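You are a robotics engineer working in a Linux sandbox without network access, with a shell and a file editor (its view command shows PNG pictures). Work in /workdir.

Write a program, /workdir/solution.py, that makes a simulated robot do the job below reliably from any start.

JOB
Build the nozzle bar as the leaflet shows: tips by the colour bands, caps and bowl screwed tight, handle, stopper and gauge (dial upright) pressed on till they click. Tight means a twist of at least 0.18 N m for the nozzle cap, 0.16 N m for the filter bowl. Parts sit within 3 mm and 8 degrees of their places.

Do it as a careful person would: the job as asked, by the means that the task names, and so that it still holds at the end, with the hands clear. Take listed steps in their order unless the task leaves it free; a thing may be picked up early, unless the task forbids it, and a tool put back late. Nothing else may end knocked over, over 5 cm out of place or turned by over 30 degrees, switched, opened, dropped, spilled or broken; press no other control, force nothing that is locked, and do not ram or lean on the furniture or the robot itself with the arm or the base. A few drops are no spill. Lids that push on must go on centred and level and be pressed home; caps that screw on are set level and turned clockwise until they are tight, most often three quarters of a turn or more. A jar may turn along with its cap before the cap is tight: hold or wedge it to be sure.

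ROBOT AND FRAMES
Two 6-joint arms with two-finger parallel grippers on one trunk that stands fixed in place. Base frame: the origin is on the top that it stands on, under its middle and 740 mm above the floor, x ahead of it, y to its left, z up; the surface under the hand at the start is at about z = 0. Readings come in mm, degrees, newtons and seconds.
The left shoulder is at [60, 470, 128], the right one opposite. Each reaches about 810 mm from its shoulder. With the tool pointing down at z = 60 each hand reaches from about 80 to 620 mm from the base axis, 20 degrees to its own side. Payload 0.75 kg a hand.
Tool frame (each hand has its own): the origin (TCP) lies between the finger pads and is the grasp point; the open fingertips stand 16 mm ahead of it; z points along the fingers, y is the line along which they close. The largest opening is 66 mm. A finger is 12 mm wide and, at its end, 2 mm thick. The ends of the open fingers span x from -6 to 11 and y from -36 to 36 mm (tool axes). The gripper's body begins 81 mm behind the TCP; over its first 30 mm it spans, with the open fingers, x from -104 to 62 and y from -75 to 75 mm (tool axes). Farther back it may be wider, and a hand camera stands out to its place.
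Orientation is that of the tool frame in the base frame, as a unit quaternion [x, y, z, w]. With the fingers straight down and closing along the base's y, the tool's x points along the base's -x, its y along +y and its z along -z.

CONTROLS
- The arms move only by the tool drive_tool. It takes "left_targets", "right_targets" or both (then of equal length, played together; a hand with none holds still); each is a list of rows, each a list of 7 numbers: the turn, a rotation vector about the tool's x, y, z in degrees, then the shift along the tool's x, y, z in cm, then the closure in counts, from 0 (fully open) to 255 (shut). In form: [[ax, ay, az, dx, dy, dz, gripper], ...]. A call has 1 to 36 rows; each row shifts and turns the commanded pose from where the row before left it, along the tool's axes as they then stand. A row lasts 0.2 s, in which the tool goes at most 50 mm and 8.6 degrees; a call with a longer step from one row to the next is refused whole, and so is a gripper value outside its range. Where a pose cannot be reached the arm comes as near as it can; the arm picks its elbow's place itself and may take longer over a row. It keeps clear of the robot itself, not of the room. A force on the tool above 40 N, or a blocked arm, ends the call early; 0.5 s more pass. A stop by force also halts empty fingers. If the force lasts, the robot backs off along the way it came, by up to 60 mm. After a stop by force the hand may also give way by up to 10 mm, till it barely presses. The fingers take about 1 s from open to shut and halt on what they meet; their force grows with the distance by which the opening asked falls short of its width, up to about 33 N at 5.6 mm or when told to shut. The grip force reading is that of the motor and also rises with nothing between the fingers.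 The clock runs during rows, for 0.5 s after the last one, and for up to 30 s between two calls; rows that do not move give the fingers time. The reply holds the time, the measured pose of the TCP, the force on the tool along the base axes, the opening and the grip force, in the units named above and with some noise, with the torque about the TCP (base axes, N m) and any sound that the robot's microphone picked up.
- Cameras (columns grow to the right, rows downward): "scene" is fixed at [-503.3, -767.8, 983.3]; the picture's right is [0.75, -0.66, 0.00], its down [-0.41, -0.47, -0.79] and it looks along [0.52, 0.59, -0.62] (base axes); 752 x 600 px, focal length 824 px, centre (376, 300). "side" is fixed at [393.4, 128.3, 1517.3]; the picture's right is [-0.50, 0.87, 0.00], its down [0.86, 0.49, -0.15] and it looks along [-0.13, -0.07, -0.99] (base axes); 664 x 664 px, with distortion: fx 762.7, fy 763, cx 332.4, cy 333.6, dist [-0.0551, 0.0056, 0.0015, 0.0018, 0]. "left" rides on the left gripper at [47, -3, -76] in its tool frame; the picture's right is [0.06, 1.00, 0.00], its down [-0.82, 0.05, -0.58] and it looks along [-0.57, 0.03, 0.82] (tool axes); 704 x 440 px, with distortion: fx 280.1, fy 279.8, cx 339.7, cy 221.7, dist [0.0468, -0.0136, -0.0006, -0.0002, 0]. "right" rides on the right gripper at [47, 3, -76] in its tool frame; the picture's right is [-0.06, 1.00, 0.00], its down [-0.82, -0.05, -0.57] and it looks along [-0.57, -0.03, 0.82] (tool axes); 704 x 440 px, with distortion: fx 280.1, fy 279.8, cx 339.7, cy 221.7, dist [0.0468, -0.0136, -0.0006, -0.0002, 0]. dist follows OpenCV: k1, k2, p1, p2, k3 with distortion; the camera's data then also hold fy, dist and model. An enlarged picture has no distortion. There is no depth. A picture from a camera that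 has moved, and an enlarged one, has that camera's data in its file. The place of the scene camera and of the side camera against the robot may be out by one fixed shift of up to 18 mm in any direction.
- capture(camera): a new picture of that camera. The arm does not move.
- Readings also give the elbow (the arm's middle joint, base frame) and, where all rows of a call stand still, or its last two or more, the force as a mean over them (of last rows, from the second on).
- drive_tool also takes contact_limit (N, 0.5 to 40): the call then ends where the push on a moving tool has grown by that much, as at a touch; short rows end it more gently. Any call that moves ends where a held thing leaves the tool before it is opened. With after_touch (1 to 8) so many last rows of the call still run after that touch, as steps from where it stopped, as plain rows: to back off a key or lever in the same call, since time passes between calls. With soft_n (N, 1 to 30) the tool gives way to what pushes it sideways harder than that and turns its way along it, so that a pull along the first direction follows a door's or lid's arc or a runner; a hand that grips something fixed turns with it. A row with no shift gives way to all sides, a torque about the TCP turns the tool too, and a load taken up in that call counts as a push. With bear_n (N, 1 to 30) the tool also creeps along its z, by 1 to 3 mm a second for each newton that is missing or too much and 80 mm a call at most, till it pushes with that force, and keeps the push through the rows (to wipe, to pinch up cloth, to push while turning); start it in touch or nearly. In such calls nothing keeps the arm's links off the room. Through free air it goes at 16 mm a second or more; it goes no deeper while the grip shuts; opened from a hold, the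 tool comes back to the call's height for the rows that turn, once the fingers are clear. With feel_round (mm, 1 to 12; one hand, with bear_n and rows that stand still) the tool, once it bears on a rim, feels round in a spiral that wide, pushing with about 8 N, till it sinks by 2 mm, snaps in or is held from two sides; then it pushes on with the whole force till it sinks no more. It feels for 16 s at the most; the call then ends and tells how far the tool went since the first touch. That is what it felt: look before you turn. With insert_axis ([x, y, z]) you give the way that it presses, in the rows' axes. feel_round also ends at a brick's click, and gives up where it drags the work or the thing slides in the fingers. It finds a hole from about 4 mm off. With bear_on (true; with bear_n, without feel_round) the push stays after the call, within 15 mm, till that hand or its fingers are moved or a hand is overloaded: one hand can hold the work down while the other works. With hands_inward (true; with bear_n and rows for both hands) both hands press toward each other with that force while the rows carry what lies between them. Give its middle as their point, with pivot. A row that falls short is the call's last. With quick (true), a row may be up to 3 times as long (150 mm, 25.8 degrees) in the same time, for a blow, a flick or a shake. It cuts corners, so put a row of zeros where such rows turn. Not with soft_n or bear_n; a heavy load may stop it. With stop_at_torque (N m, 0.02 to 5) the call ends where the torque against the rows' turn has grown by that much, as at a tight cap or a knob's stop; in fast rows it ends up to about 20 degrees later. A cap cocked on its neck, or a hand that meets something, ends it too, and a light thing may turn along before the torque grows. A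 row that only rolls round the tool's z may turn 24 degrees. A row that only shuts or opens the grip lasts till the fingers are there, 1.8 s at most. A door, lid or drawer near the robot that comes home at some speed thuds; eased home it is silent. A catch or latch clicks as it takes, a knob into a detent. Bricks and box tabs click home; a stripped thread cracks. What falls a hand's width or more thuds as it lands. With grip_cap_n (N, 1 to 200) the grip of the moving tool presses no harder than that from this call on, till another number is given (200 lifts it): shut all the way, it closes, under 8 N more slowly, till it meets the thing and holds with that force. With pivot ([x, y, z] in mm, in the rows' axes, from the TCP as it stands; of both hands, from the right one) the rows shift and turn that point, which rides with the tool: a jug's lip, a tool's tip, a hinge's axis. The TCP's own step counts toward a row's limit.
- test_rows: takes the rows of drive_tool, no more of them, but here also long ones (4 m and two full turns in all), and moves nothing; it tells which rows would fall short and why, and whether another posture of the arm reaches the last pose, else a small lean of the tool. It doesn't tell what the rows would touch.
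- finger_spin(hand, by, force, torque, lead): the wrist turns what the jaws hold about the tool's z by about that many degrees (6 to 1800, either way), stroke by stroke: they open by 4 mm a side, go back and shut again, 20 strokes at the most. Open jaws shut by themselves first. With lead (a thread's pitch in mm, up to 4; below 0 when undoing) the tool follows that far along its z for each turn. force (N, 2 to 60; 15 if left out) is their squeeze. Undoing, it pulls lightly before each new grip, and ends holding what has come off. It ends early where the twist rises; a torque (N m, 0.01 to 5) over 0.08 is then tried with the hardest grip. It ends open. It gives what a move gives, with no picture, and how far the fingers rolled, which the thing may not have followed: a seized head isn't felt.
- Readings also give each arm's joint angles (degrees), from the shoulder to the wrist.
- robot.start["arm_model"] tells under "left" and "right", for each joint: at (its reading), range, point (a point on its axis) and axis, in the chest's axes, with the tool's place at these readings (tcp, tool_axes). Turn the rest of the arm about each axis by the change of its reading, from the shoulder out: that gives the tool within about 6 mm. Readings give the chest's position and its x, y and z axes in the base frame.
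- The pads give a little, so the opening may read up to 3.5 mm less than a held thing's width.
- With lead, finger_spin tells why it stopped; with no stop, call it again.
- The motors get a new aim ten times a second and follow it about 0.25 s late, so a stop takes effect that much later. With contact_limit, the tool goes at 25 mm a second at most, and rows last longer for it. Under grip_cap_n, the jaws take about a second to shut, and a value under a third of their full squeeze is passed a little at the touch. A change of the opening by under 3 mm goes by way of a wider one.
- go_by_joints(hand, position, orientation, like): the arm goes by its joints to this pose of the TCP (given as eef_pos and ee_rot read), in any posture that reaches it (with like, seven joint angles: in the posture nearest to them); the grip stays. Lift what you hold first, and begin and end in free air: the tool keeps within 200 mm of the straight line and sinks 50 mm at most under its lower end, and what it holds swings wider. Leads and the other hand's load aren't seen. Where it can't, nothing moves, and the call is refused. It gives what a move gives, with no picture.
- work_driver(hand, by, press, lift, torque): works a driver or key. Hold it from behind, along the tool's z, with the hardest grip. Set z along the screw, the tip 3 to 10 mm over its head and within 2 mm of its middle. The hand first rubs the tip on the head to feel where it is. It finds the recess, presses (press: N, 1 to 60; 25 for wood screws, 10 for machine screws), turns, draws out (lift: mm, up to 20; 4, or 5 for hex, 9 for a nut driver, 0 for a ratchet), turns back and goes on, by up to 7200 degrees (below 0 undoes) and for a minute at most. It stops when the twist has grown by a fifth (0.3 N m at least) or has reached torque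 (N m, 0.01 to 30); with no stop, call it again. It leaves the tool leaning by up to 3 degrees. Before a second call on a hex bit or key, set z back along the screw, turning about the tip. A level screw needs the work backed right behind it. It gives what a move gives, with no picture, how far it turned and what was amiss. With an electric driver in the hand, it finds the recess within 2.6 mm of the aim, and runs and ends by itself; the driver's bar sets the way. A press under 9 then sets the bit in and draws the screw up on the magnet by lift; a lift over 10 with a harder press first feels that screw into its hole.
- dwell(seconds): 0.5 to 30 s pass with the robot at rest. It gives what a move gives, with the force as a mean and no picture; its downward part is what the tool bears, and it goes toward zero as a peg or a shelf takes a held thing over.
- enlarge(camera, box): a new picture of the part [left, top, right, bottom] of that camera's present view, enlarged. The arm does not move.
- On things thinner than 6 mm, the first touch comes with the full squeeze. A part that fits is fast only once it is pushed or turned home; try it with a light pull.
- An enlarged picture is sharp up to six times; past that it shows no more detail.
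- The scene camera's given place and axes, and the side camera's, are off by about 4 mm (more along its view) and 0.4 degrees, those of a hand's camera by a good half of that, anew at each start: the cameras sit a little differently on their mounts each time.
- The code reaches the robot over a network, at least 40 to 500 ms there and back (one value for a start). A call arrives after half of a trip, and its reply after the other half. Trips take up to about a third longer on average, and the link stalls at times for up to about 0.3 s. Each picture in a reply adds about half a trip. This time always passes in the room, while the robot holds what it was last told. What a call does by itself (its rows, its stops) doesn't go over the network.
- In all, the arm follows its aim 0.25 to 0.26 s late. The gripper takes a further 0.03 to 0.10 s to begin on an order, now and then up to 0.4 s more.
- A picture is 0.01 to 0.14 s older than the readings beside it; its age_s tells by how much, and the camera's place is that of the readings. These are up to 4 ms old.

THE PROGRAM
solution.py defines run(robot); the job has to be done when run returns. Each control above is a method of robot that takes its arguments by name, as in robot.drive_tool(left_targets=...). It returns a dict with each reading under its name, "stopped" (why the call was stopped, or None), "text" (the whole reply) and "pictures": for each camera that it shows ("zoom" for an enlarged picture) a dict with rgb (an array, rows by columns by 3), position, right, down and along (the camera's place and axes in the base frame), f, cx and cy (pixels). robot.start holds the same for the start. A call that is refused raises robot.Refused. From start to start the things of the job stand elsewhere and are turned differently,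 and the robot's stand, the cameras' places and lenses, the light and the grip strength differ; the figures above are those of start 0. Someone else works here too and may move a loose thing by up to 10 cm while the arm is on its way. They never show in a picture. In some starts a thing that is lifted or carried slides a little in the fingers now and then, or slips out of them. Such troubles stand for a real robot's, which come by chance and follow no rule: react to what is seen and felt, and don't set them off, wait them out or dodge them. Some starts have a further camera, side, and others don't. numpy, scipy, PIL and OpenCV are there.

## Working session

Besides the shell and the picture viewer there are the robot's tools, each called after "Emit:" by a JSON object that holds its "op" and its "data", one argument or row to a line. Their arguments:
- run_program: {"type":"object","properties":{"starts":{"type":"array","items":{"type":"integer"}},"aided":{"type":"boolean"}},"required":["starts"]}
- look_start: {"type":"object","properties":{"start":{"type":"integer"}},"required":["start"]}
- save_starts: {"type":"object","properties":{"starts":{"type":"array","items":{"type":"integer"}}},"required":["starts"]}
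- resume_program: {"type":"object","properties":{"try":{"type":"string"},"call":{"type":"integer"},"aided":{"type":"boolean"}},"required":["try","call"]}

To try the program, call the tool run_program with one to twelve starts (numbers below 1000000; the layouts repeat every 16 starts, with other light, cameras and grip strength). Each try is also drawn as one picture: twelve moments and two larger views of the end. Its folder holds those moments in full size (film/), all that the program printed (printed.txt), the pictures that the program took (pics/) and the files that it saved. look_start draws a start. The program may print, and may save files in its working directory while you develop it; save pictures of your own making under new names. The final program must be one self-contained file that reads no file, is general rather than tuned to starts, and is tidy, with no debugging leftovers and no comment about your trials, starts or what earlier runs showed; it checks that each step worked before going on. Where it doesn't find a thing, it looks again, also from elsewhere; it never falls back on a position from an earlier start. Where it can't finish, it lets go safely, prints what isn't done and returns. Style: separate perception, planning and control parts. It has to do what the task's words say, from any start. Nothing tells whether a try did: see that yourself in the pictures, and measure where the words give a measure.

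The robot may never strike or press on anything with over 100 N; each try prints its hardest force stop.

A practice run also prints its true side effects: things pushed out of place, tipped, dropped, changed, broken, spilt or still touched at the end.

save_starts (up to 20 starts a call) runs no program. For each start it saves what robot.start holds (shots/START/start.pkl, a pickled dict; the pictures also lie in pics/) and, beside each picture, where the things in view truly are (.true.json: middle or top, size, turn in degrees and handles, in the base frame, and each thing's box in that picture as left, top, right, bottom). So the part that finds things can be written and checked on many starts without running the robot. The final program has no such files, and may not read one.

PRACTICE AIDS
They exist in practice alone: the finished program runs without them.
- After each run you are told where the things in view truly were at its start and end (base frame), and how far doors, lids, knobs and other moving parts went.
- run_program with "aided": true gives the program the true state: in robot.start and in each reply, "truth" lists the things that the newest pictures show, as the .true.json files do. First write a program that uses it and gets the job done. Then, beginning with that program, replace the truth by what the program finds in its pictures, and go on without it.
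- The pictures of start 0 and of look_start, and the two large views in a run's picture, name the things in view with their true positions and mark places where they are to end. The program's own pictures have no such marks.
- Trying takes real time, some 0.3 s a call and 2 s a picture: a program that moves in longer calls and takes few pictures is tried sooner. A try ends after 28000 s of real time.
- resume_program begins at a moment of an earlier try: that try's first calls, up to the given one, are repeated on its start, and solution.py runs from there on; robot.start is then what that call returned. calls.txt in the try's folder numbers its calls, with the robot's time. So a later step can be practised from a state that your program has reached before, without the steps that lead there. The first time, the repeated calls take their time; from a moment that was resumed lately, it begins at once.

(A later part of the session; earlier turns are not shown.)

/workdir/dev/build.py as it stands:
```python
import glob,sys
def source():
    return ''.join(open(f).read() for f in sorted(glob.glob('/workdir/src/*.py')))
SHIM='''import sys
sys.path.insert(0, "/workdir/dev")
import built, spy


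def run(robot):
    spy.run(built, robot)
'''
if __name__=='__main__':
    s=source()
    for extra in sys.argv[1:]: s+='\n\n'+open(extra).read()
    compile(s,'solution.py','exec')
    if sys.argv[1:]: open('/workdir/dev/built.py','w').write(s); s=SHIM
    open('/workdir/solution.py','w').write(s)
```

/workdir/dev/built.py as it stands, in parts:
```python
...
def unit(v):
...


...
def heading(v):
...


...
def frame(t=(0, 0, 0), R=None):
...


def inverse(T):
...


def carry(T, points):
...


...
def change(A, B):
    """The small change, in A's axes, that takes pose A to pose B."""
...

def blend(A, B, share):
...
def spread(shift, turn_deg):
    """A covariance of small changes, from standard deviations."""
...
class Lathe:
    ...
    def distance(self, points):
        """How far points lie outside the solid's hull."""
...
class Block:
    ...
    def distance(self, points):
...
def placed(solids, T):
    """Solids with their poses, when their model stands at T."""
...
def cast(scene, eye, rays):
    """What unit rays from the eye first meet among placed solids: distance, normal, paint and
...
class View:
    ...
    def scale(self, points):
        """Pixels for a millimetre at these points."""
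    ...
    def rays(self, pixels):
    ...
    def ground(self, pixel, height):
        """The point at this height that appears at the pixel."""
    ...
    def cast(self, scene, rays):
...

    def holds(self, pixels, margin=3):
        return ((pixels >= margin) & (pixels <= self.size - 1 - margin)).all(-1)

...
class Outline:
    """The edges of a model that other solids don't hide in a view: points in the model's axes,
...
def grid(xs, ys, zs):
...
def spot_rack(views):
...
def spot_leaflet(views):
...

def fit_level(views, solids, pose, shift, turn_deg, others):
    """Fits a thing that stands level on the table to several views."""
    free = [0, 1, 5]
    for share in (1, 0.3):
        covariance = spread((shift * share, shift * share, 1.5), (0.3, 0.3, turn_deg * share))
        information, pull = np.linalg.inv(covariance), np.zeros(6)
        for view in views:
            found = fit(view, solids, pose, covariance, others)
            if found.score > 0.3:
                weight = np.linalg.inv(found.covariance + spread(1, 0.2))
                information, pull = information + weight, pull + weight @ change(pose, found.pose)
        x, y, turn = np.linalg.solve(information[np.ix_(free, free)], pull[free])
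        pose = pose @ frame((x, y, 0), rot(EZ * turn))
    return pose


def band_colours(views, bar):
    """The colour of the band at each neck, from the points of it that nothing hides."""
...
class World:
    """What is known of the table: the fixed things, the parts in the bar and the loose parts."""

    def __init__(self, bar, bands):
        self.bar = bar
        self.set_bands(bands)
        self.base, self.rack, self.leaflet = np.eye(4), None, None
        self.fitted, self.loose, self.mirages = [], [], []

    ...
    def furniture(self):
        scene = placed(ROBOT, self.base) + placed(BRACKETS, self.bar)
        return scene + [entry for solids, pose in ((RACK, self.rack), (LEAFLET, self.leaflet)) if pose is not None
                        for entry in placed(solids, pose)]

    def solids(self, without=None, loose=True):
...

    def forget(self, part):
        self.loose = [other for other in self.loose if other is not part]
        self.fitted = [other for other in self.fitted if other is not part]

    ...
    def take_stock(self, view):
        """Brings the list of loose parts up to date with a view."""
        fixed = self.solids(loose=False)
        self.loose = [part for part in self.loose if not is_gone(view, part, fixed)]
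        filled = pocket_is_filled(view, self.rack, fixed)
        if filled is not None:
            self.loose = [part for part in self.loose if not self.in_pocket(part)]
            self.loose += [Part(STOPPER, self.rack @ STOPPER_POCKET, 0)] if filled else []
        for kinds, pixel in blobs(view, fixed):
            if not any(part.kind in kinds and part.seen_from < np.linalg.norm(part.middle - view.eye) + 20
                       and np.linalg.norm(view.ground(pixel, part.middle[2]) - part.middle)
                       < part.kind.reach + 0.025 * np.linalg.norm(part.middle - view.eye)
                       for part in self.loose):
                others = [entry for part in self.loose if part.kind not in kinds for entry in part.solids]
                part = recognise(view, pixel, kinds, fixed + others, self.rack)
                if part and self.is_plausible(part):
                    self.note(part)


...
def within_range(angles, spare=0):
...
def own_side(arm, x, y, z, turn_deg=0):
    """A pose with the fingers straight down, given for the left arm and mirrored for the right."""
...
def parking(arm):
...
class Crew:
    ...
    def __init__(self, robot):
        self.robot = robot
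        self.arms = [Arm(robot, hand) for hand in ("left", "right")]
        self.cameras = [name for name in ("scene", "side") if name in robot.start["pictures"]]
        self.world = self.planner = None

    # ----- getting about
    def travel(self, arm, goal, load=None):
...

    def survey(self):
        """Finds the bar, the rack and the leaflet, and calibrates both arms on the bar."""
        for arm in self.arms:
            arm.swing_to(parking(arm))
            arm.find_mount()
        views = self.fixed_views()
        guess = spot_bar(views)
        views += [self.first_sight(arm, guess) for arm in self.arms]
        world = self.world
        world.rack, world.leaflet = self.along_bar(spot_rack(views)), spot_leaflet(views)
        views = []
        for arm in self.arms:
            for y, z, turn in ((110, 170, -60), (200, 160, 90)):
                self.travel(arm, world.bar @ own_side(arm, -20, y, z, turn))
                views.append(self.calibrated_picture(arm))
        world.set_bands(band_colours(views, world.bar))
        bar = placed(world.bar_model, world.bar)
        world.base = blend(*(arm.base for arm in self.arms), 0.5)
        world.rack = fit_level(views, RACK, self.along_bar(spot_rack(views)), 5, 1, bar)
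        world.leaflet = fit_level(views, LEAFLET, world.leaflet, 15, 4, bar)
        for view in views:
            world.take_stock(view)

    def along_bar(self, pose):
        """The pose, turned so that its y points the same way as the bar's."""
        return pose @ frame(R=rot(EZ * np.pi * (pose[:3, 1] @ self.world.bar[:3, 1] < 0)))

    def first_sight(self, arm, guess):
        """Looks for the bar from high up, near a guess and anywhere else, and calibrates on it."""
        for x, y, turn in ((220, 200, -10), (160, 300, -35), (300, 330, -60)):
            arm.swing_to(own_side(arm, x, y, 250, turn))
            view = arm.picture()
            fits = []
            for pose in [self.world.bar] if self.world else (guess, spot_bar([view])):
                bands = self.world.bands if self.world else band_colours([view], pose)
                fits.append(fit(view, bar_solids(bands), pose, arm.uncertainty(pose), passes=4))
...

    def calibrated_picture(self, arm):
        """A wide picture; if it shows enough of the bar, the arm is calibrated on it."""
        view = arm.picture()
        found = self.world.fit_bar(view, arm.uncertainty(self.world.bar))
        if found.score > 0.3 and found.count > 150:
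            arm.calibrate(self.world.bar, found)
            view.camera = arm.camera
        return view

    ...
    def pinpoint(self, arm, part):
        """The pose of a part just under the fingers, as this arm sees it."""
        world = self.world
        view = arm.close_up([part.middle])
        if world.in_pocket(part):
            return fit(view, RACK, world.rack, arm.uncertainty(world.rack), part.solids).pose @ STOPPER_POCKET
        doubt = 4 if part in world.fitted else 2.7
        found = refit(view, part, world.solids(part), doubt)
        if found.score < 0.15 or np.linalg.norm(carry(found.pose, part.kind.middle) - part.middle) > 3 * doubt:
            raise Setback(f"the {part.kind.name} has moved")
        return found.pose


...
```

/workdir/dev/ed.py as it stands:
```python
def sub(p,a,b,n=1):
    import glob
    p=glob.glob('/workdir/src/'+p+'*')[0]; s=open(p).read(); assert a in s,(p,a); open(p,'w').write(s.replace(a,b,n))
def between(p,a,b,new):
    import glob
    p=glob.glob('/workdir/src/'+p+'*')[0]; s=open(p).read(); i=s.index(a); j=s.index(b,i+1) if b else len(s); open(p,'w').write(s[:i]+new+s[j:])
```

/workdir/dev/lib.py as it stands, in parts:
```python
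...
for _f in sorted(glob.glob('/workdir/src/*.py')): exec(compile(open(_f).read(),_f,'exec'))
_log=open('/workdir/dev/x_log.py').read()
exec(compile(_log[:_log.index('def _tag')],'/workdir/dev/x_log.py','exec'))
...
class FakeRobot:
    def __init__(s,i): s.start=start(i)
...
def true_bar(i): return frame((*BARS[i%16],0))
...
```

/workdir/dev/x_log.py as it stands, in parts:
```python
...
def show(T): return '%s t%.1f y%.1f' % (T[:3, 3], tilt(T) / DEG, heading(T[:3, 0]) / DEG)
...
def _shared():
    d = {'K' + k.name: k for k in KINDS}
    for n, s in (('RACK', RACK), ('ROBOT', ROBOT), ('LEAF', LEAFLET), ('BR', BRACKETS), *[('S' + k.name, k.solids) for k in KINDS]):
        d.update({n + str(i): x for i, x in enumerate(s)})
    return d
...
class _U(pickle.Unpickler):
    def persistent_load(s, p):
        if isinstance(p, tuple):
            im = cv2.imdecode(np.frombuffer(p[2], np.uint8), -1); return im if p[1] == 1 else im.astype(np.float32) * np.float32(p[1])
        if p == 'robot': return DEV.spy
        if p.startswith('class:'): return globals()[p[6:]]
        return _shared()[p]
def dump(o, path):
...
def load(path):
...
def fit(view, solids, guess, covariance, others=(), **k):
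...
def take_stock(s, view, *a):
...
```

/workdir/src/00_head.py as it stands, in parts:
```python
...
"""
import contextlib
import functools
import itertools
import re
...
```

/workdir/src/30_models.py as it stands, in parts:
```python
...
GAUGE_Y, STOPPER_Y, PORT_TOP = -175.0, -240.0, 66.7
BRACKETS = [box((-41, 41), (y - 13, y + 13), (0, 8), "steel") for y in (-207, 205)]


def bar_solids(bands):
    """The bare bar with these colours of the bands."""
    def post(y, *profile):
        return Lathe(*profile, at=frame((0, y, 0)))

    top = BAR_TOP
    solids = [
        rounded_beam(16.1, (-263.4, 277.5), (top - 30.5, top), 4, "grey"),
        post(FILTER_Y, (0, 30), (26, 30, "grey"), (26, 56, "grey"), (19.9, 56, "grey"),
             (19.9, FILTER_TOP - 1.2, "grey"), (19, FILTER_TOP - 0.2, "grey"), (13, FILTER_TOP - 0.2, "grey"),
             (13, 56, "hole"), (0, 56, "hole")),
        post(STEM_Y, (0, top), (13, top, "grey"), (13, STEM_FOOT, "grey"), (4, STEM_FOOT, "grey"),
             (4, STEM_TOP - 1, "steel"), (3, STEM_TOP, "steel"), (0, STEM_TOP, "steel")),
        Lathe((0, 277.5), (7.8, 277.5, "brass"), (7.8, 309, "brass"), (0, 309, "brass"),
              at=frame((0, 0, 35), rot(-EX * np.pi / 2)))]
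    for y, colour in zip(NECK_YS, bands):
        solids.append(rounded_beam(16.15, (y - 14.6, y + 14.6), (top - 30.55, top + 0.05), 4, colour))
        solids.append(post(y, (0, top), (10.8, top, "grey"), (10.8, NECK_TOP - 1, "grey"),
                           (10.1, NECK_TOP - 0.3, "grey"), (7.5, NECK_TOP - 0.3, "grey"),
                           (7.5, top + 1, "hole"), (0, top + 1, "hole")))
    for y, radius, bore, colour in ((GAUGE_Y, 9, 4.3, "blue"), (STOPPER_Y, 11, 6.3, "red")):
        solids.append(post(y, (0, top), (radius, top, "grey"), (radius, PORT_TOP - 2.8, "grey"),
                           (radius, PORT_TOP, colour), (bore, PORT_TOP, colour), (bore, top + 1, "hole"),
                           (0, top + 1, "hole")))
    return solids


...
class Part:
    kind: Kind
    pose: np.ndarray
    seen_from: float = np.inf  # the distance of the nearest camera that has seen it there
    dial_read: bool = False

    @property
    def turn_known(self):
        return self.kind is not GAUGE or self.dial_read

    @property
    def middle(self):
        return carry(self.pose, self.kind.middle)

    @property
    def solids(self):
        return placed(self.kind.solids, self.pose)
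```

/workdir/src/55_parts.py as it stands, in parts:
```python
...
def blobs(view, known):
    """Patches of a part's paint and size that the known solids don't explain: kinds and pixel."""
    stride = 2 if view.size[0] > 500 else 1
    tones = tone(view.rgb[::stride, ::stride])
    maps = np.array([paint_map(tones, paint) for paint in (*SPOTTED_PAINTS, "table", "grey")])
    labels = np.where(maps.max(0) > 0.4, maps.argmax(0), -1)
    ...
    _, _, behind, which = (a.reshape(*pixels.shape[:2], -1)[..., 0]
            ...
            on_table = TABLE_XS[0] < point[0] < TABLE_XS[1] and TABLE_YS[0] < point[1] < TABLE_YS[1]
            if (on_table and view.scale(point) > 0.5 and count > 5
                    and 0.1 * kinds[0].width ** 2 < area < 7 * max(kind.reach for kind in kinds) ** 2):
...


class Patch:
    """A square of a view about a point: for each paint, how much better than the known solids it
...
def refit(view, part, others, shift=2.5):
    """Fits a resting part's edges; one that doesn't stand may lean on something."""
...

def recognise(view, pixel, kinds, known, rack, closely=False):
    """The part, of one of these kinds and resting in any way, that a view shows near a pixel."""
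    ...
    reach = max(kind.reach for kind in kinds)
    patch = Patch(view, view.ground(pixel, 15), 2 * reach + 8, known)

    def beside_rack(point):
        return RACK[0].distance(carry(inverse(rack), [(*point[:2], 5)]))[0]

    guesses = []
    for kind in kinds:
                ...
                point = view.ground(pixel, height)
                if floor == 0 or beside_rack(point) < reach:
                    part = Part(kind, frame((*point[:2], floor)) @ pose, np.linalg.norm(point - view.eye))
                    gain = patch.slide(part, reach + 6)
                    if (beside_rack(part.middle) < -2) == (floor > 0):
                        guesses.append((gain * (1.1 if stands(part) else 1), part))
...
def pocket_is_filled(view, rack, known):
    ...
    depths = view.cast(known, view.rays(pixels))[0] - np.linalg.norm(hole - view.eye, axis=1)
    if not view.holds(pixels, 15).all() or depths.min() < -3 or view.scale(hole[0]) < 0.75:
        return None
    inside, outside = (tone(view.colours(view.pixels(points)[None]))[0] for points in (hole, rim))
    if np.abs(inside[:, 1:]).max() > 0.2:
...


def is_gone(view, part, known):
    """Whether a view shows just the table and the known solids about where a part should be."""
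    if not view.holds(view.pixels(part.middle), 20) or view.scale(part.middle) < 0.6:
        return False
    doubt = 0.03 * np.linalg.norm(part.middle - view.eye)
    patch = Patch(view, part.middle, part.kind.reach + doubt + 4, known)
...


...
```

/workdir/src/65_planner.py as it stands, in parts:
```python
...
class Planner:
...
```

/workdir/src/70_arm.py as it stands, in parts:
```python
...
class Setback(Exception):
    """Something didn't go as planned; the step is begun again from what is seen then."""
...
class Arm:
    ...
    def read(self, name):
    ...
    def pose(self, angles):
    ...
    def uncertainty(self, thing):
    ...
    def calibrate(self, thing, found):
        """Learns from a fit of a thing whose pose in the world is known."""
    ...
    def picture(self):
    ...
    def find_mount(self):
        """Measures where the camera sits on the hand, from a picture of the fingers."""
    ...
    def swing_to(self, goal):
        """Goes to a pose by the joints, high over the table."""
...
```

View /workdir/pics/s.png

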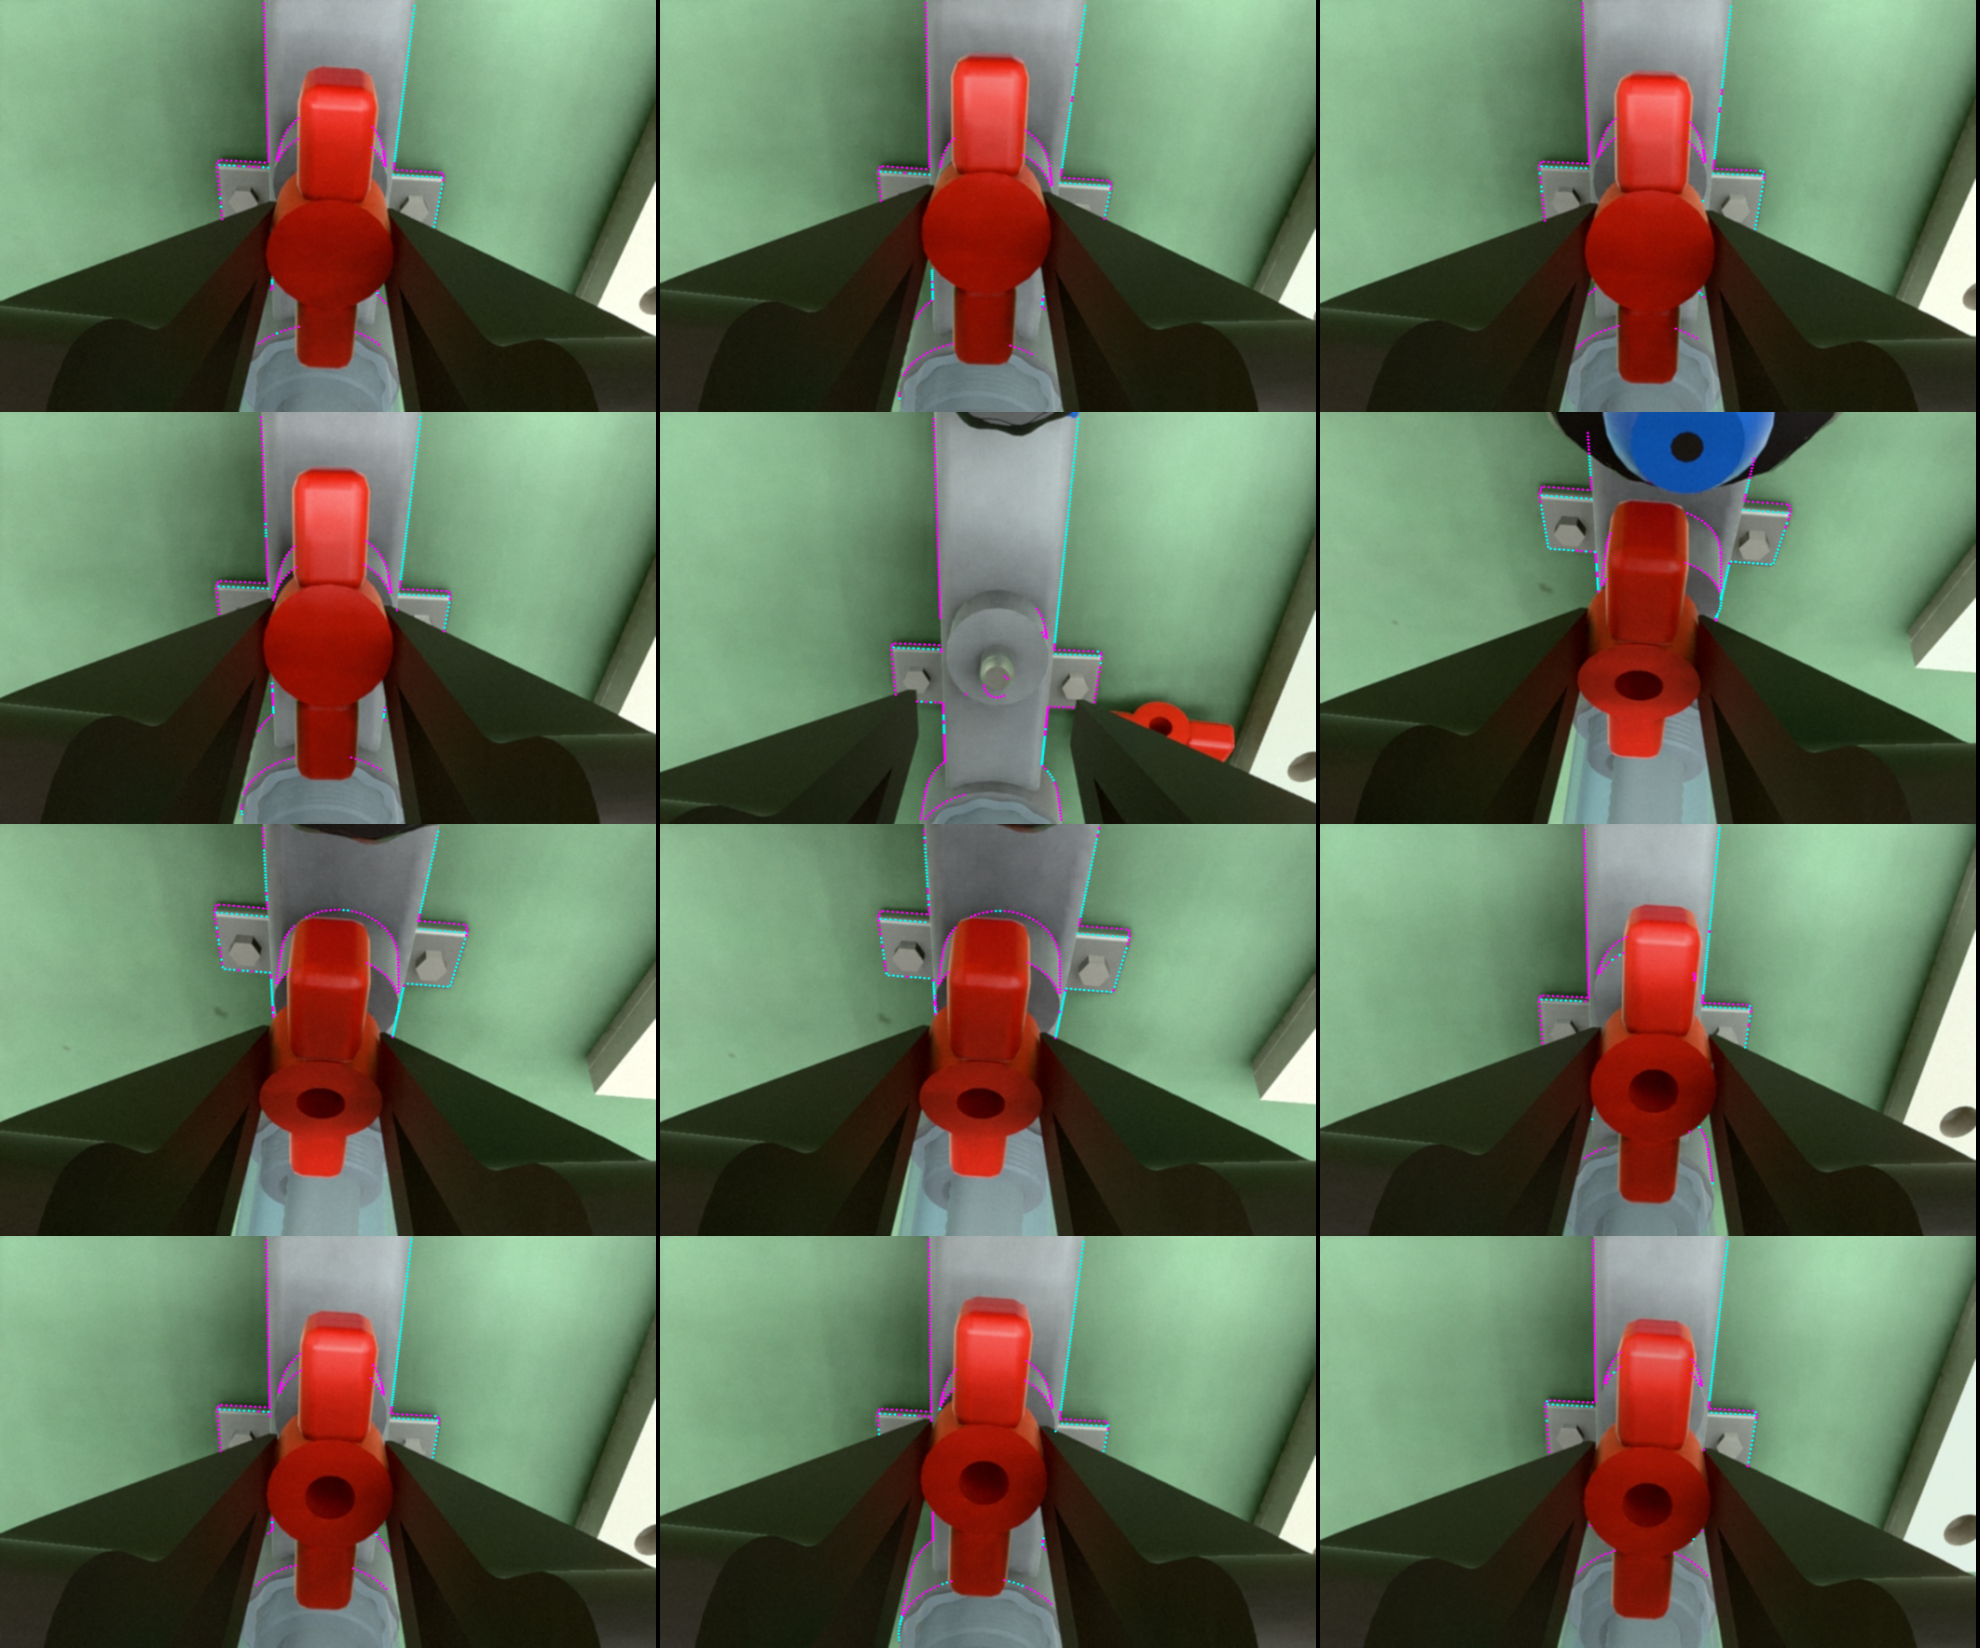

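```bash
cd /workdir/dev && python3 lg.py '023*41' 735 1000 | grep "examine\|^handle\|choose_grasp" | cut -c1-130 | head -50; python3 t_exam.py '023_start41' | cut -c1-200
```

```text
[735 1133] choose_grasp G(left lean24 w22 o37 c3.2)
[739 1138] examine 377 handle@[306.3 334.9 17.] t179.4 y-98.4 moved [-0.9 0.1 1.]
[739 1138] choose_grasp None (6.2s)
handle: no way to grip the handle
[744 1152] choose_grasp G(left lean24 w22 o37 c3.2)
[748 1157] examine 382 handle@[306.3 335. 17.] t178.9 y-98.6 moved [-0.7 0.1 1.1]
[748 1157] choose_grasp None (6.2s)
handle: no way to grip the handle
[753 1170] choose_grasp G(left lean24 w22 o37 c3.2)
[757 1175] examine 387 handle@[306.3 335.4 17.] t178.8 y-98.4 moved [-0.5 0.1 0.8]
[757 1175] choose_grasp None (6.2s)
handle: no way to grip the handle
[762 1189] choose_grasp G(left lean24 w22 o37 c3.2)
[766 1194] examine 392 handle@[306.2 335.2 16.9] t179.0 y-98.4 moved [-0.7 0.2 1.]
[766 1194] choose_grasp None (6.9s)
handle: no way to grip the handle
[771 1208] choose_grasp G(left lean24 w22 o37 c3.2)
[775 1213] examine 397 handle@[306.2 335.2 17.1] t179.1 y-98.4 moved [-0.5 0.1 1.]
[775 1213] choose_grasp None (6.8s)
handle: no way to grip the handle
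[780 1228] choose_grasp G(left lean24 w22 o37 c3.2)
[784 1232] examine 402 handle@[306.2 335.3 17.2] t178.7 y-98.6 moved [-0.5 0.3 1.2]
[784 1232] choose_grasp None (6.7s)
handle: no way to grip the handle
[789 1247] choose_grasp G(left lean24 w22 o37 c3.2)
[793 1251] examine 407 handle@[306.3 335.4 17.] t178.9 y-98.6 moved [-0.6 0.1 1.1]
[793 1251] choose_grasp None (6.5s)
handle: no way to grip the handle
[798 1266] choose_grasp G(left lean24 w22 o37 c3.2)
[802 1270] examine 412 handle@[306.8 335.4 0.5] t1.1 y81.5 moved [-0.3 0. 0.5]
[802 1270] choose_grasp G(left lean25 w22 o37 c3.3)
handle: the handle doesn't go in
[876 1362] choose_grasp G(left lean0 w22 o37 c0.0)
[880 1367] examine 459 handle@[168.6 41.2 14.8] t179.0 y-45.0 moved [-0. -0.1 0.1]
[880 1367] choose_grasp None (10.6s)
handle: no way to grip the handle
[885 1384] choose_grasp G(left lean0 w22 o37 c0.1)
[889 1388] examine 464 handle@[168.2 40.6 15.5] t179.3 y-45.2 moved [-0.2 -0.3 0.6]
[889 1388] choose_grasp None (11.1s)
handle: no way to grip the handle
[894 1406] choose_grasp G(left lean0 w22 o37 c0.1)
[898 1411] examine 469 handle@[168.6 40.6 14.9] t179.0 y-45.1 moved [-0.1 -0.2 0.2]
[898 1411] choose_grasp None (10.2s)
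handle: no way to grip the handle
[903 1428] choose_grasp G(left lean0 w22 o37 c0.1)
[907 1432] examine 474 handle@[168.8 40.7 15.2] t179.0 y-45.2 moved [-0. -0.2 -0.]
[907 1432] choose_grasp None (10.3s)
handle: no way to grip the handle
[912 1450] choose_grasp G(left lean0 w22 o37 c0.1)
[916 1454] examine 479 handle@[168.6 40.5 15.1] t178.9 y-45.3 moved [-0.1 -0.2 0.1]
023_start41/f0674_343_examine.pkl valve handle@[168.62  41.69  -1.22] t0.3 y90.7 | old None | new valve handle@[168.43  41.51  -1.17] t1.3 y90.4 0.4s
```

```bash
cd /workdir && for d in runs/02[123]_*; do echo "== $d"; grep -v '^\[' $d/log.txt | grep -v '^ ' | sort | uniq -c | sort -rn | cut -c1-110 | head -8; grep -c "slip\|left the" $d/log.txt; done
```

```text
== runs/021_start0
0
== runs/021_start1
0
== runs/021_start3
0
== runs/021_start5
0
== runs/022_start1
      1 The nozzle bar is built.
0
== runs/022_start20
      1 The nozzle bar is built.
0
== runs/023_start32
      1 nozzle cap 1: the nozzle cap isn't where it was
      1 The nozzle bar is built.
0
== runs/023_start33
      1 Nothing is done: no clear way for the arm
0
== runs/023_start37
      4 pressure gauge: the pressure gauge isn't where it was
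      1 valve handle: the valve handle isn't where it was
      1 pressure gauge: no way to grip the pressure gauge
      1 pressure gauge: no pressure gauge is to be found
      1 blue tip 4: the fingers haven't got the blue tip as they should
      1 The nozzle bar is built.
0
== runs/023_start38
      5 valve handle: the valve handle hasn't clicked
      5 stopper: the stopper isn't where it was
      3 yellow tip 2: the fingers haven't got the yellow tip as they should
      2 stopper: no stopper is to be found
      1 valve handle: the valve handle isn't where it was
      1 blue tip 1: the fingers haven't got the blue tip as they should
      1 Not done: stopper
0
== runs/023_start41
     16 valve handle: no way to grip the valve handle
      2 valve handle: the valve handle doesn't go in
      1 valve handle: the valve handle isn't where it was
      1 valve handle: the valve handle isn't in its socket
      1 blue tip 1: the fingers haven't got the blue tip as they should
      1 Not done: valve handle
0
== runs/023_start43
     21 stopper: the fingers haven't got the stopper as they should
      1 nozzle cap 1: the nozzle cap isn't where it was
      1 Not done: stopper
0
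== runs/023_start45
      7 yellow tip 2: no clear way for the arm
      6 yellow tip 2: the fingers haven't got the yellow tip as they should
      4 yellow tip 2: stopped in row 2 (left hand): the force on the tool passed its limit at 42 N (the readin
      2 yellow tip 2: stopped in row 2 (left hand): the force on the tool passed its limit at 45 N (the readin
      2 strainer 3: the strainer isn't where it was
      1 yellow tip 2: the yellow tip isn't where it was
      1 yellow tip 2: stopped in row 2 (left hand): the force on the tool passed its limit at 46 N (the readin
      1 strainer 4: no strainer is to be found
2
== runs/023_start46
     19 strainer 4: the fingers haven't got the strainer as they should
      2 strainer 4: no way to grip the strainer
      1 nozzle cap 2: the nozzle cap isn't where it was
      1 filter bowl: the filter bowl isn't tight and home yet
      1 Not done: strainer 4, blue tip 4, nozzle cap 4
0
```

```bash
cd /workdir && cat dev/x_self.py; tail -42 runs/024_start46/log.txt | cut -c1-220; cd dev; python3 lg.py '023*46' 0 2000 | grep -n "strainer 4" | head -3; python3 - <<'EOF'
L=open('../runs/023_start46/log.txt').read().splitlines()
i=[k for k,l in enumerate(L) if 'ADVANCE strainer 4' in l]
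print('\n'.join(l[:170] for l in L[i[0]:i[1]+1]))
EOF
```

```text
def run(robot):
    DEV.spy = robot; arm = Arm(robot, 'right'); left = Arm(robot, 'left'); left.swing_to(parking(left))
    arm.swing_to(own_side(arm, 200, 320, 150))
    def row(A, B):
        s = change(A, B); return [*map(float, s[3:] / DEG), *map(float, s[:3] / 10), 100]
    data = []; shown = 0
    P = np.array([135, -372, 28.]); out = outward(arm, P)
    for turn in np.arange(-180, 180, 15):
        line = ''
        for pitch in (-45, -38, -31, -24, -18, -13, -6, 0, 6, 13, 18, 24, 31, 38, 45):
            closing = rot(EZ * turn * DEG) @ np.cross(EZ, out); along = rot(closing * pitch * DEG) @ -EZ
            R = np.c_[np.cross(closing, along), closing, along]; T = frame(P - R @ STRAINER.pad, R)
            q = arm.angles_for(T)
            if not within_range(q): line += ' '; continue
            U = backed(T, 60)
            r = robot.test_rows(right_targets=[row(arm.tool, U), row(U, T)])
            if shown < 6 and (shown == 0 or 'short' in r['text']): print(' ', turn, pitch, {k: v for k, v in r.items() if k != 'pictures'}); shown += 1
            data.append((turn, pitch, T, q, r['text']))
        
    pickle.dump(data, open('self.pkl', 'wb'))
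  -165 -6 {'stopped': None, 'text': "right hand would fall short: row 2 (row 2: the arm would meet the robot's body; short by 8.0 mm and 0.0 degrees; no clear posture reaches the last pose from here; it does with the too
  -165 0 {'stopped': None, 'text': "right hand would fall short: row 2 (row 2: the arm would meet the robot's body; short by 35.0 mm and 0.0 degrees; no clear posture reaches the last pose from here; it does with the too
  -165 6 {'stopped': None, 'text': "right hand would fall short: row 2 (row 2: the arm would meet the robot's body; short by 57.0 mm and 0.0 degrees; no clear posture reaches the last pose from here; it does with the too
  -165 13 {'stopped': None, 'text': "right hand would fall short: row 1, 2 (row 1: the arm would meet the robot's body; short by 8.0 mm and 8.0 degrees; no clear posture reaches the last pose from here; it does with the 
  -165 18 {'stopped': None, 'text': "right hand would fall short: row 1, 2 (row 1: the arm would meet the robot's body; short by 10.0 mm and 10.0 degrees; no clear posture reaches the last pose from here)", 'right hand w
  -165 24 {'stopped': None, 'text': "right hand would fall short: row 1, 2 (row 1: the arm would meet the robot's body; short by 22.0 mm and 20.0 degrees; no clear posture reaches the last pose from here)", 'right hand w
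137:[130 206] ==== ADVANCE strainer 4 try 1
144:strainer 4: the fingers haven't got the strainer as they should
145:[140 218] recover strainer 4
[130 206] ==== ADVANCE strainer 4 try 1
[130 206] pick strainer@[ 124.3 -382.7    0.2] t0.1 y-0.0 strainer 4
[130 206]  approach strainer@[ 124.3 -382.7    0.2] t0.1 y-0.0 function
[130 206]   choose_grasp G(right lean13 w20 o35 c1.8) 
[130 206]   move right [ 137.4 -372.5   89. ] t167.0 y-141.7 None
[133 212]   fit 104_calibrated_picture score 0.47 n 56 chg [ 0.1  0.2  0.7  0.  -0.1  0.1]
[133 212]   stock 105 0.5s 14 new [] lost []
[134 212]   examine 106 strainer@[ 126.4 -386.5    0.3] t0.6 y-0.0 moved [0.2 0.1 0.6] 
[134 212]   choose_grasp G(right lean14 w20 o35 c1.6) 
[134 212]   => approach (strainer@[ 126.4 -386.5    0.3] t0.6 y-0.0, G(right lean14 w20 o35 c1.6))
[134 212]  close_in strainer@[ 126.4 -386.5    0.3] t0.6 y-0.0 G(right lean14 w20 o35 c1.6)
[137 215]   fit 107_pinpoint score 0.51 n 156 chg [-0.  -0.5  0.1  0.   0.   0. ]
[138 216]   settle miss [-0.7 -0.3 -1.8] F [-0.5 -1.3  0.8] 
strainer 4: the fingers haven't got the strainer as they should
[140 218] recover strainer 4
[142 221]  look_at [ 124.3 -382.7    0. ] 170
[142 221]   move right [ 113.1 -402.2  170. ] t180.0 y-120.0 None
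[145 225]   fit 108_calibrated_picture score 0.47 n 401 chg [ 0.4  0.5  0.5  0.2  0.  -0.1]
[145 225]   calibrate right base [ -9.6 -15.2   0.9] t0.0 y-0.3 off [ 0.2 -0.1 -0.4  0.4 -0.4  1.5] 
[145 225]   stock 109 0.4s 14 new [] lost []
[145 225] ==== ADVANCE strainer 4 try 2
```

```bash
cd /workdir/dev && cat > t_self.py <<'EOF'
from lib import *
data=pickle.load(open('../runs/024_start46/self.pkl','rb'))
arm=Arm(FakeRobot(14),'right')
rows={}
for turn,pitch,T,q,text in data:
    bad='would fall short' in text
    body=carry(arm.linkage.pose(q),[(0,y,-97) for y in (-30,0,30)])
    d=np.linalg.norm(body-arm.linkage.shoulder+14*EZ,axis=1).min()
    ok=within_range(q,np.array([5,3,0,15,4,10])*DEG)
    rows.setdefault(turn,{})[pitch]=('X' if bad else ' ')+'%3.0f'%d+(' ' if ok else '!')
ps=sorted({p for r in rows.values() for p in r})
print('     '+''.join('%5d'%p for p in ps))
for t,r in rows.items(): print('%4d '%t+''.join(r.get(p,'     ') for p in ps))
print([d[4] for d in data if 'short' not in d[4]][0])
EOF
python3 t_self.py
```

```text
       -45  -38  -31  -24  -18  -13   -6    0    6   13   18   24   31   38   45
-165                               X130!X119!X108!X 94 X 85 X 73                
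-150            165! 153!X143!X135!X122 X112 X101 X 88 X 79 X 69 X 58           
-135 X173!X163!X153!X143 X133 X126 X114 X105 X 96 X 86 X 79 X 71 X 64 X 60 X 59 
-120 X158!X149!X140 X130 X122 X116 X107 X100 X 93 X 87 X 83 X 79 X 77 X 77 X 80 
-105 X140!X132 X125 X117 X111 X107 X101 X 97 X 94 X 92 X 91 X 91 X 93 X 97 X102 
 -90 X121 X114 X109 X104 X100 X 98 X 97 X 96 X 97 X 99 X102 X105 X111 X117 X123 
 -75 X100 X 95 X 93 X 91 X 91 X 92 X 95 X 99 X103 X109 X114 X120 X127 X135 X143 
 -60 X 78 X 77 X 78 X 81 X 85 X 89 X 96 X103 X110 X119 X126 X134 X143 X152 X161 
 -45 X 59 X 61 X 67 X 74 X 82 X 89 X100 X109 X119 X130 X137 X147 X157 X167 X177 
 -30           X 62 X 73 X 84 X 93 X106 X116 X127 X139 X148 X158 X169 X179 X189 
 -15                X 78 X 90 X 99 X113 X124 X135 X148 X157 X167 X178 X189 X199 
   0                X 82 X 94 X103 X117 X128  139  152  161  171  182  193  203 
  15                X 78 X 90 X 99 X113 X124  135  148  157  167  178  189  199 
  30           X 62 X 73 X 84 X 93 X106 X116 X127 X139  148  158  169  179  189 
  45 X 59 X 61 X 67 X 74 X 82 X 89 X100 X109 X119 X130 X137 X147 X157 X167 X177 
  60 X 78 X 77 X 78 X 81 X 85 X 89 X 96 X103 X110 X119 X126 X134 X143 X152 X161 
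  75 X100 X 95 X 93 X 91 X 91 X 92 X 95 X 99 X103 X109 X114 X120 X127 X135 X143 
  90 X121 X114 X109 X104 X100 X 98 X 97 X 96 X 97 X 99 X102 X105 X111 X117 X123 
 105 X140!X132 X125 X117 X111 X107 X101 X 97 X 94 X 92 X 91 X 91 X 93 X 97 X102 
 120 X158!X149!X140 X130 X122 X116 X107 X100 X 93 X 87 X 83 X 79 X 77 X 77 X 80 
 135 X173!X163!X153!X143 X133 X126 X114 X105 X 96 X 86 X 79 X 71 X 64 X 60 X 59 
 150           X165!X153!X143!X135!X122 X112 X101 X 88 X 79 X 69 X 58           
 165                               X130!X119!X108!X 94 X 85 X 73                
every row is in reach
```

```bash
cd /workdir/dev && cat >> t_self.py <<'EOF'
for turn,pitch,T,q,text in data:
    if turn in (-15,45,-30) and pitch in (13,24,45): print(turn,pitch,(q/DEG).round(),text[:330])
EOF
python3 t_self.py | tail -9
```

```text
-30 13 [ 44. -23. 153.   5.  62.  18.] right hand would fall short: row 2 (row 2: the arm would meet the robot's body; short by 60.0 mm and 0.0 degrees; no clear posture reaches the last pose from here)
-30 24 [ 40. -12. 148.   8.  68.  13.] right hand would fall short: row 2 (row 2: the arm would meet the robot's body; short by 32.0 mm and 0.0 degrees; no clear posture reaches the last pose from here)
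-30 45 [ 36.   6. 138.  10.  80.   8.] right hand would fall short: row 2 (row 2: the arm would meet the robot's body; short by 22.0 mm and 0.0 degrees; no clear posture reaches the last pose from here)
-15 13 [ 48. -22. 152.   3.  63.   9.] right hand would fall short: row 2 (row 2: the arm would meet the robot's body; short by 18.0 mm and 0.0 degrees; no clear posture reaches the last pose from here)
-15 24 [ 46. -11. 147.   4.  69.   7.] right hand would fall short: row 2 (row 2: the arm would meet the robot's body; short by 14.0 mm and 0.0 degrees; no clear posture reaches the last pose from here; it does with the tool turned by [-22.0, -17.0, 12.0] degrees about the base axes)
-15 45 [ 44.   7. 137.   5.  81.   4.] right hand would fall short: row 2 (row 2: the arm would meet the robot's body; short by 9.0 mm and 0.0 degrees; no clear posture reaches the last pose from here; it does with the tool turned by [-8.0, -7.0, 11.0] degrees about the base axes)
45 13 [ 65. -24. 154.  -8.  62. -28.] right hand would fall short: row 2 (row 2: the arm would meet the robot's body; short by 43.0 mm and 0.0 degrees; no clear posture reaches the last pose from here)
45 24 [ 71. -14. 149. -11.  67. -20.] right hand would fall short: row 2 (row 2: the arm would meet the robot's body; short by 22.0 mm and 0.0 degrees; no clear posture reaches the last pose from here)
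45 45 [ 78.   4. 141. -14.  79. -12.] right hand would fall short: row 2 (row 2: the arm would meet the robot's body; short by 13.0 mm and 0.0 degrees; no clear posture reaches the last pose from here; it does with the tool turned by [-23.0, 12.0, -15.0] degrees about the base axes)
```

```bash
cd /workdir/dev && python3 - <<'EOF'
from ed import *
# brackets belong to the bar's model
sub('30','''BRACKETS = [box((-41, 41), (y - 13, y + 13), (0, 8), "steel") for y in (-207, 205)]
''','''BRACKET_YS = (-207.4, 205.0)
''')
sub('30','''    for y, colour in zip(NECK_YS, bands):
        solids.append(rounded''','''    for y, (half, *zs) in itertools.product(BRACKET_YS, ((39, 0, 4), (17.5, 4, top - 30.6))):
        solids.append(box((-half, half), (y - 11, y + 11), zs, "grey"))
    for y, colour in zip(NECK_YS, bands):
        solids.append(rounded''')
sub('57','''        scene = placed(ROBOT, self.base) + placed(BRACKETS, self.bar)
        return scene + [entry for solids, pose in ((RACK, self.rack), (LEAFLET, self.leaflet)) if pose is not None
                        for entry in placed(solids, pose)]
''','''        return [entry for solids, pose in ((ROBOT, self.base), (RACK, self.rack), (LEAFLET, self.leaflet))
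                if pose is not None for entry in placed(solids, pose)]
''')
# views
sub('40','''    def holds(self, pixels, margin=3):''','''    def without(self, scene):
        """A copy in which these solids and the riders are painted over with the table's colour."""
        pixels = np.stack(np.meshgrid(*(np.arange(0, size, 4) for size in self.size)), -1)
        covered = np.uint8(self.cast(scene, self.rays(pixels).reshape(-1, 3))[3] >= 0).reshape(pixels.shape[:2])
        covered = cv2.resize(cv2.dilate(covered, np.ones((3, 3))), self.rgb.shape[1::-1])
        view = copy.copy(self)
        view.rgb = np.where(covered[..., None], np.float32(TABLE_COLOUR), self.rgb)
        return view

    def looks_down_on(self, point):
        """Whether a point is seen steeply enough to tell where on the table it lies."""
        return unit(point - self.eye)[2] < -0.35

    def holds(self, pixels, margin=3):''')
sub('00','import contextlib\n','import contextlib\nimport copy\n')
sub('50','''def fit_level(''','''def fit_about(view, solids, guess, covariance, step, others=()):
    """The fit of a large thing from a guess or, if that is poor, the best one from places round it."""
    fits = []
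    for offset in sorted(grid((0, -step, step), (0, -step, step), [0]), key=np.linalg.norm):
        fits.append(fit(view, solids, guess @ frame(offset), covariance, others, passes=4))
        if fits[-1].score > 0.42:
            break
    return max(fits, key=lambda found: found.score * min(found.count, 150))


def fit_level(''')
between('75','    def survey(self):','    def calibrated_picture','''    def survey(self):
        """Finds the bar, the rack and the leaflet, and calibrates both arms on the bar."""
        for arm in self.arms:
            arm.swing_to(parking(arm))
            arm.find_mount()
        fixed_views, world = self.fixed_views(), self.world
        world.spot_bar(fixed_views)
        views = [self.first_sight(arm) for arm in self.arms]
        world.spot_furniture(fixed_views + views)
        for arm in self.arms:
            for y, z, turn in ((110, 170, -60), (200, 160, 90)):
                self.travel(arm, world.bar @ own_side(arm, -20, y, z, turn))
                views.append(self.calibrated_picture(arm))
        world.base = blend(*(arm.base for arm in self.arms), 0.5)
        world.fit_furniture(views)
        for view in views[len(self.arms):]:
            world.take_stock(view)

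    def first_sight(self, arm):
        """Looks at the bar from high up and calibrates on it; if need be, spots it anew from there."""
        world = self.world
        for anew, (x, y, turn) in itertools.product((False, True), ((220, 200, -10), (160, 300, -35), (300, 330, -60))):
            arm.swing_to(own_side(arm, x, y, 250, turn))
            view = arm.picture()
            if anew and arm is self.arms[0]:
                world.spot_bar([view])
            found = fit_about(view, world.bar_model, world.bar, arm.uncertainty(world.bar), 35)
            if found.score > (0.38 if anew else 0.3) and found.count > 100:
                arm.calibrate(world.bar, found)
                view.camera = arm.camera
                arm.swing_to(parking(arm))
                return view
        raise Setback("the bar can't be found")

''')
sub('75','''        self.world = self.planner = None
''','''        self.world = World()
        self.planner = Planner(self.world, self.arms)
''')
between('57','    def __init__(self, bar, bands):','    @property','''    def __init__(self):
        self.base = np.eye(4)
        self.bar = self.bands = self.bar_model = self.rack = self.leaflet = None
        self.fitted, self.loose, self.mirages = [], [], []

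    # ----- the fixed things

    def spot_bar(self, views):
        self.bar = spot_bar(views)
        self.read_bands(views)

    def read_bands(self, views):
        self.bands = band_colours(views, self.bar)
        self.bar_model = bar_solids(self.bands)

    def spot_furniture(self, views):
        views = [view.without(placed(self.bar_model, self.bar)) for view in views]
        self.leaflet = spot_leaflet(views)
        rack = spot_rack([view.without(placed(LEAFLET, self.leaflet)) for view in views])
        self.rack = rack @ frame(R=rot(EZ * np.pi * (rack[:3, 1] @ self.bar[:3, 1] < 0)))

    def fit_furniture(self, views):
        self.read_bands(views)
        self.spot_furniture(views)
        bar = placed(self.bar_model, self.bar)
        self.rack = fit_level(views, RACK, self.rack, 8, 1.5, bar)
        self.leaflet = fit_level(views, LEAFLET, self.leaflet, 15, 4, bar)

    def follow_rack(self, view):
        """Keeps up with the rack, which may get pushed along with what stands in it."""
        others = [entry for entry in self.solids() if entry[0] not in RACK]
        if len(Outline(view, RACK, self.rack, others, 5, 0.2).points) > 120:
            found = fit_about(view, RACK, self.rack, spread((6, 6, 1.5), (0.3, 0.3, 1.5)), 20, others)
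            level = frame((*found.pose[:2, 3], 0), rot(EZ * heading(found.pose[:3, 0])))
            if found.score > 0.42 and np.linalg.norm(change(self.rack, level) * (1, 1, 0, 0, 0, 200)) > 4:
                for part in self.loose:
                    if beside_rack(self.rack, part.middle) < 0:
                        part.pose = level @ inverse(self.rack) @ part.pose
                self.rack = level

''')
sub('57','''    def forget(self, part):''','''    # ----- the parts

    def forget(self, part):''')
sub('57','''        fixed = self.solids(loose=False)
        self.loose = [part for part in self.loose if not is_gone''','''        self.follow_rack(view)
        fixed = self.solids(loose=False)
        self.loose = [part for part in self.loose if not is_gone''')
sub('55','''    def beside_rack(point):
        return RACK[0].distance(carry(inverse(rack), [(*point[:2], 5)]))[0]

    guesses''','''    guesses''')
sub('55','''    patch = Patch(view, view.ground(pixel, 15), 2 * reach + 8, known)

''','''    patch = Patch(view, view.ground(pixel, 15), 2 * reach + 8, known)
''')
sub('55','beside_rack(point) <','beside_rack(rack, point) <')
sub('55','beside_rack(part.middle)','beside_rack(rack, part.middle)')
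sub('55','''def recognise(''','''def beside_rack(rack, point):
    return RACK[0].distance(carry(inverse(rack), [(*point[:2], 5)]))[0]


def recognise(''')
sub('55','''(on_table and view.scale(point) > 0.5 and count > 5''','''(on_table and view.looks_down_on(point) and view.scale(point) > 0.5 and count > 5''')
sub('55','''    if not view.holds(pixels, 15).all() or depths.min() < -3 or view.scale(hole[0]) < 0.75:
        return None
''','''    if not (view.holds(pixels, 15).all() and view.looks_down_on(hole[0])
            and depths.min() > -3 and view.scale(hole[0]) > 0.75):
        return None
''')
sub('55','''    if not view.holds(view.pixels(part.middle), 20) or view.scale(part.middle) < 0.6:
        return False
''','''    if not (view.holds(view.pixels(part.middle), 20) and view.looks_down_on(part.middle)
            and view.scale(part.middle) > 0.6):
        return False
''')
sub('75','''            return fit(view, RACK, world.rack, arm.uncertainty(world.rack), part.solids).pose @ STOPPER_POCKET
        doubt = 4 if part in world.fitted else 2.7
        found = refit(view, part, world.solids(part), doubt)
        if found.score < 0.15 or np.linalg.norm(carry(found.pose, part.kind.middle) - part.middle) > 3 * doubt:
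            raise Setback(f"the {part.kind.name} has moved")
        return found.pose''','''            found = fit(view, RACK, world.rack, arm.uncertainty(world.rack), part.solids)
            found.pose = found.pose @ STOPPER_POCKET
        else:
            found = refit(view, part, world.solids(part), 4 if part in world.fitted else 3)
        if found.score < 0.15 or np.linalg.norm(carry(found.pose, part.kind.middle) - part.middle) > 11:
            raise Setback(f"the {part.kind.name} has moved")
        return found.pose''')
EOF
sed -i "s/, ('BR', BRACKETS)//" x_log.py && python3 - <<'EOF'
s=open('/workdir/dev/x_log.py').read()
s=s.replace("        return _shared()[p]","        return _shared().get(p) or box((0, 1), (0, 1), (-9, -8), 'grey')")
open('/workdir/dev/x_log.py','w').write(s)
EOF
cat > t_survey.py <<'EOF'
from lib import *
# survey offline from logged views
for d in sorted(glob.glob('../runs/02[123]_*')):
    i=int(d.split('start')[1]); true=true_bar(i)
    fs=sorted(glob.glob(d+'/f*_first_sight.pkl')); out=[]; seen=set(); views=[]
    for f in fs:
        if f.split('/')[-1][:5] in seen: continue
        seen.add(f.split('/')[-1][:5])
        view,solids,guess,cov,others,k=load(f)
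        t=time.time(); r=fit_about(view,bar_solids(['blue','yellow','yellow','blue']),guess,cov,35)
        out.append('%.2f n%d %s %.1fs'%(r.score,r.count,(r.pose[:3,3]-guess[:3,3]).round(),time.time()-t))
        view.camera=true@inverse(r.pose)@view.camera; views.append(view)
    for f in sorted(glob.glob(d+'/f*_calibrated_picture.pkl'))[:4]:
        view,solids,guess,cov,others,k=load(f); r=fit(view,solids,guess,cov); view.camera=true@inverse(r.pose)@view.camera; views.append(view)
    w=World(); w.bar=true; w.read_bands(views[:2]); w.spot_furniture(views[:2]); a=show(inverse(true)@w.rack),show(inverse(true)@w.leaflet)
    t=time.time(); w.fit_furniture(views)
    print(d[8:],out,w.bands,'\n    first',*a,'\n    then ',show(inverse(true)@w.rack),show(inverse(true)@w.leaflet),'%.1fs'%(time.time()-t))
EOF
python3 t_survey.py
```

```text
Traceback (most recent call last):
  File "/workdir/dev/t_survey.py", line 15, in <module>
    w=World(); w.bar=true; w.read_bands(views[:2]); w.spot_furniture(views[:2]); a=show(inverse(true)@w.rack),show(inverse(true)@w.leaflet)
                                                    ~~~~~~~~~~~~~~~~^^^^^^^^^^^
  File "/workdir/src/57_world.py", line 21, in spot_furniture
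    self.leaflet = spot_leaflet(views)
                   ~~~~~~~~~~~~^^^^^^^
  File "/workdir/src/50_survey.py", line 65, in spot_leaflet
    return best_placement(views, probes, np.arange(-60, 61, 3) * DEG, 8)
  File "/workdir/src/50_survey.py", line 28, in best_placement
    i, j = np.unravel_index(total.argmax(), total.shape)
                            ~~~~~~~~~~~~^^
ValueError: attempt to get argmax of an empty sequence
```

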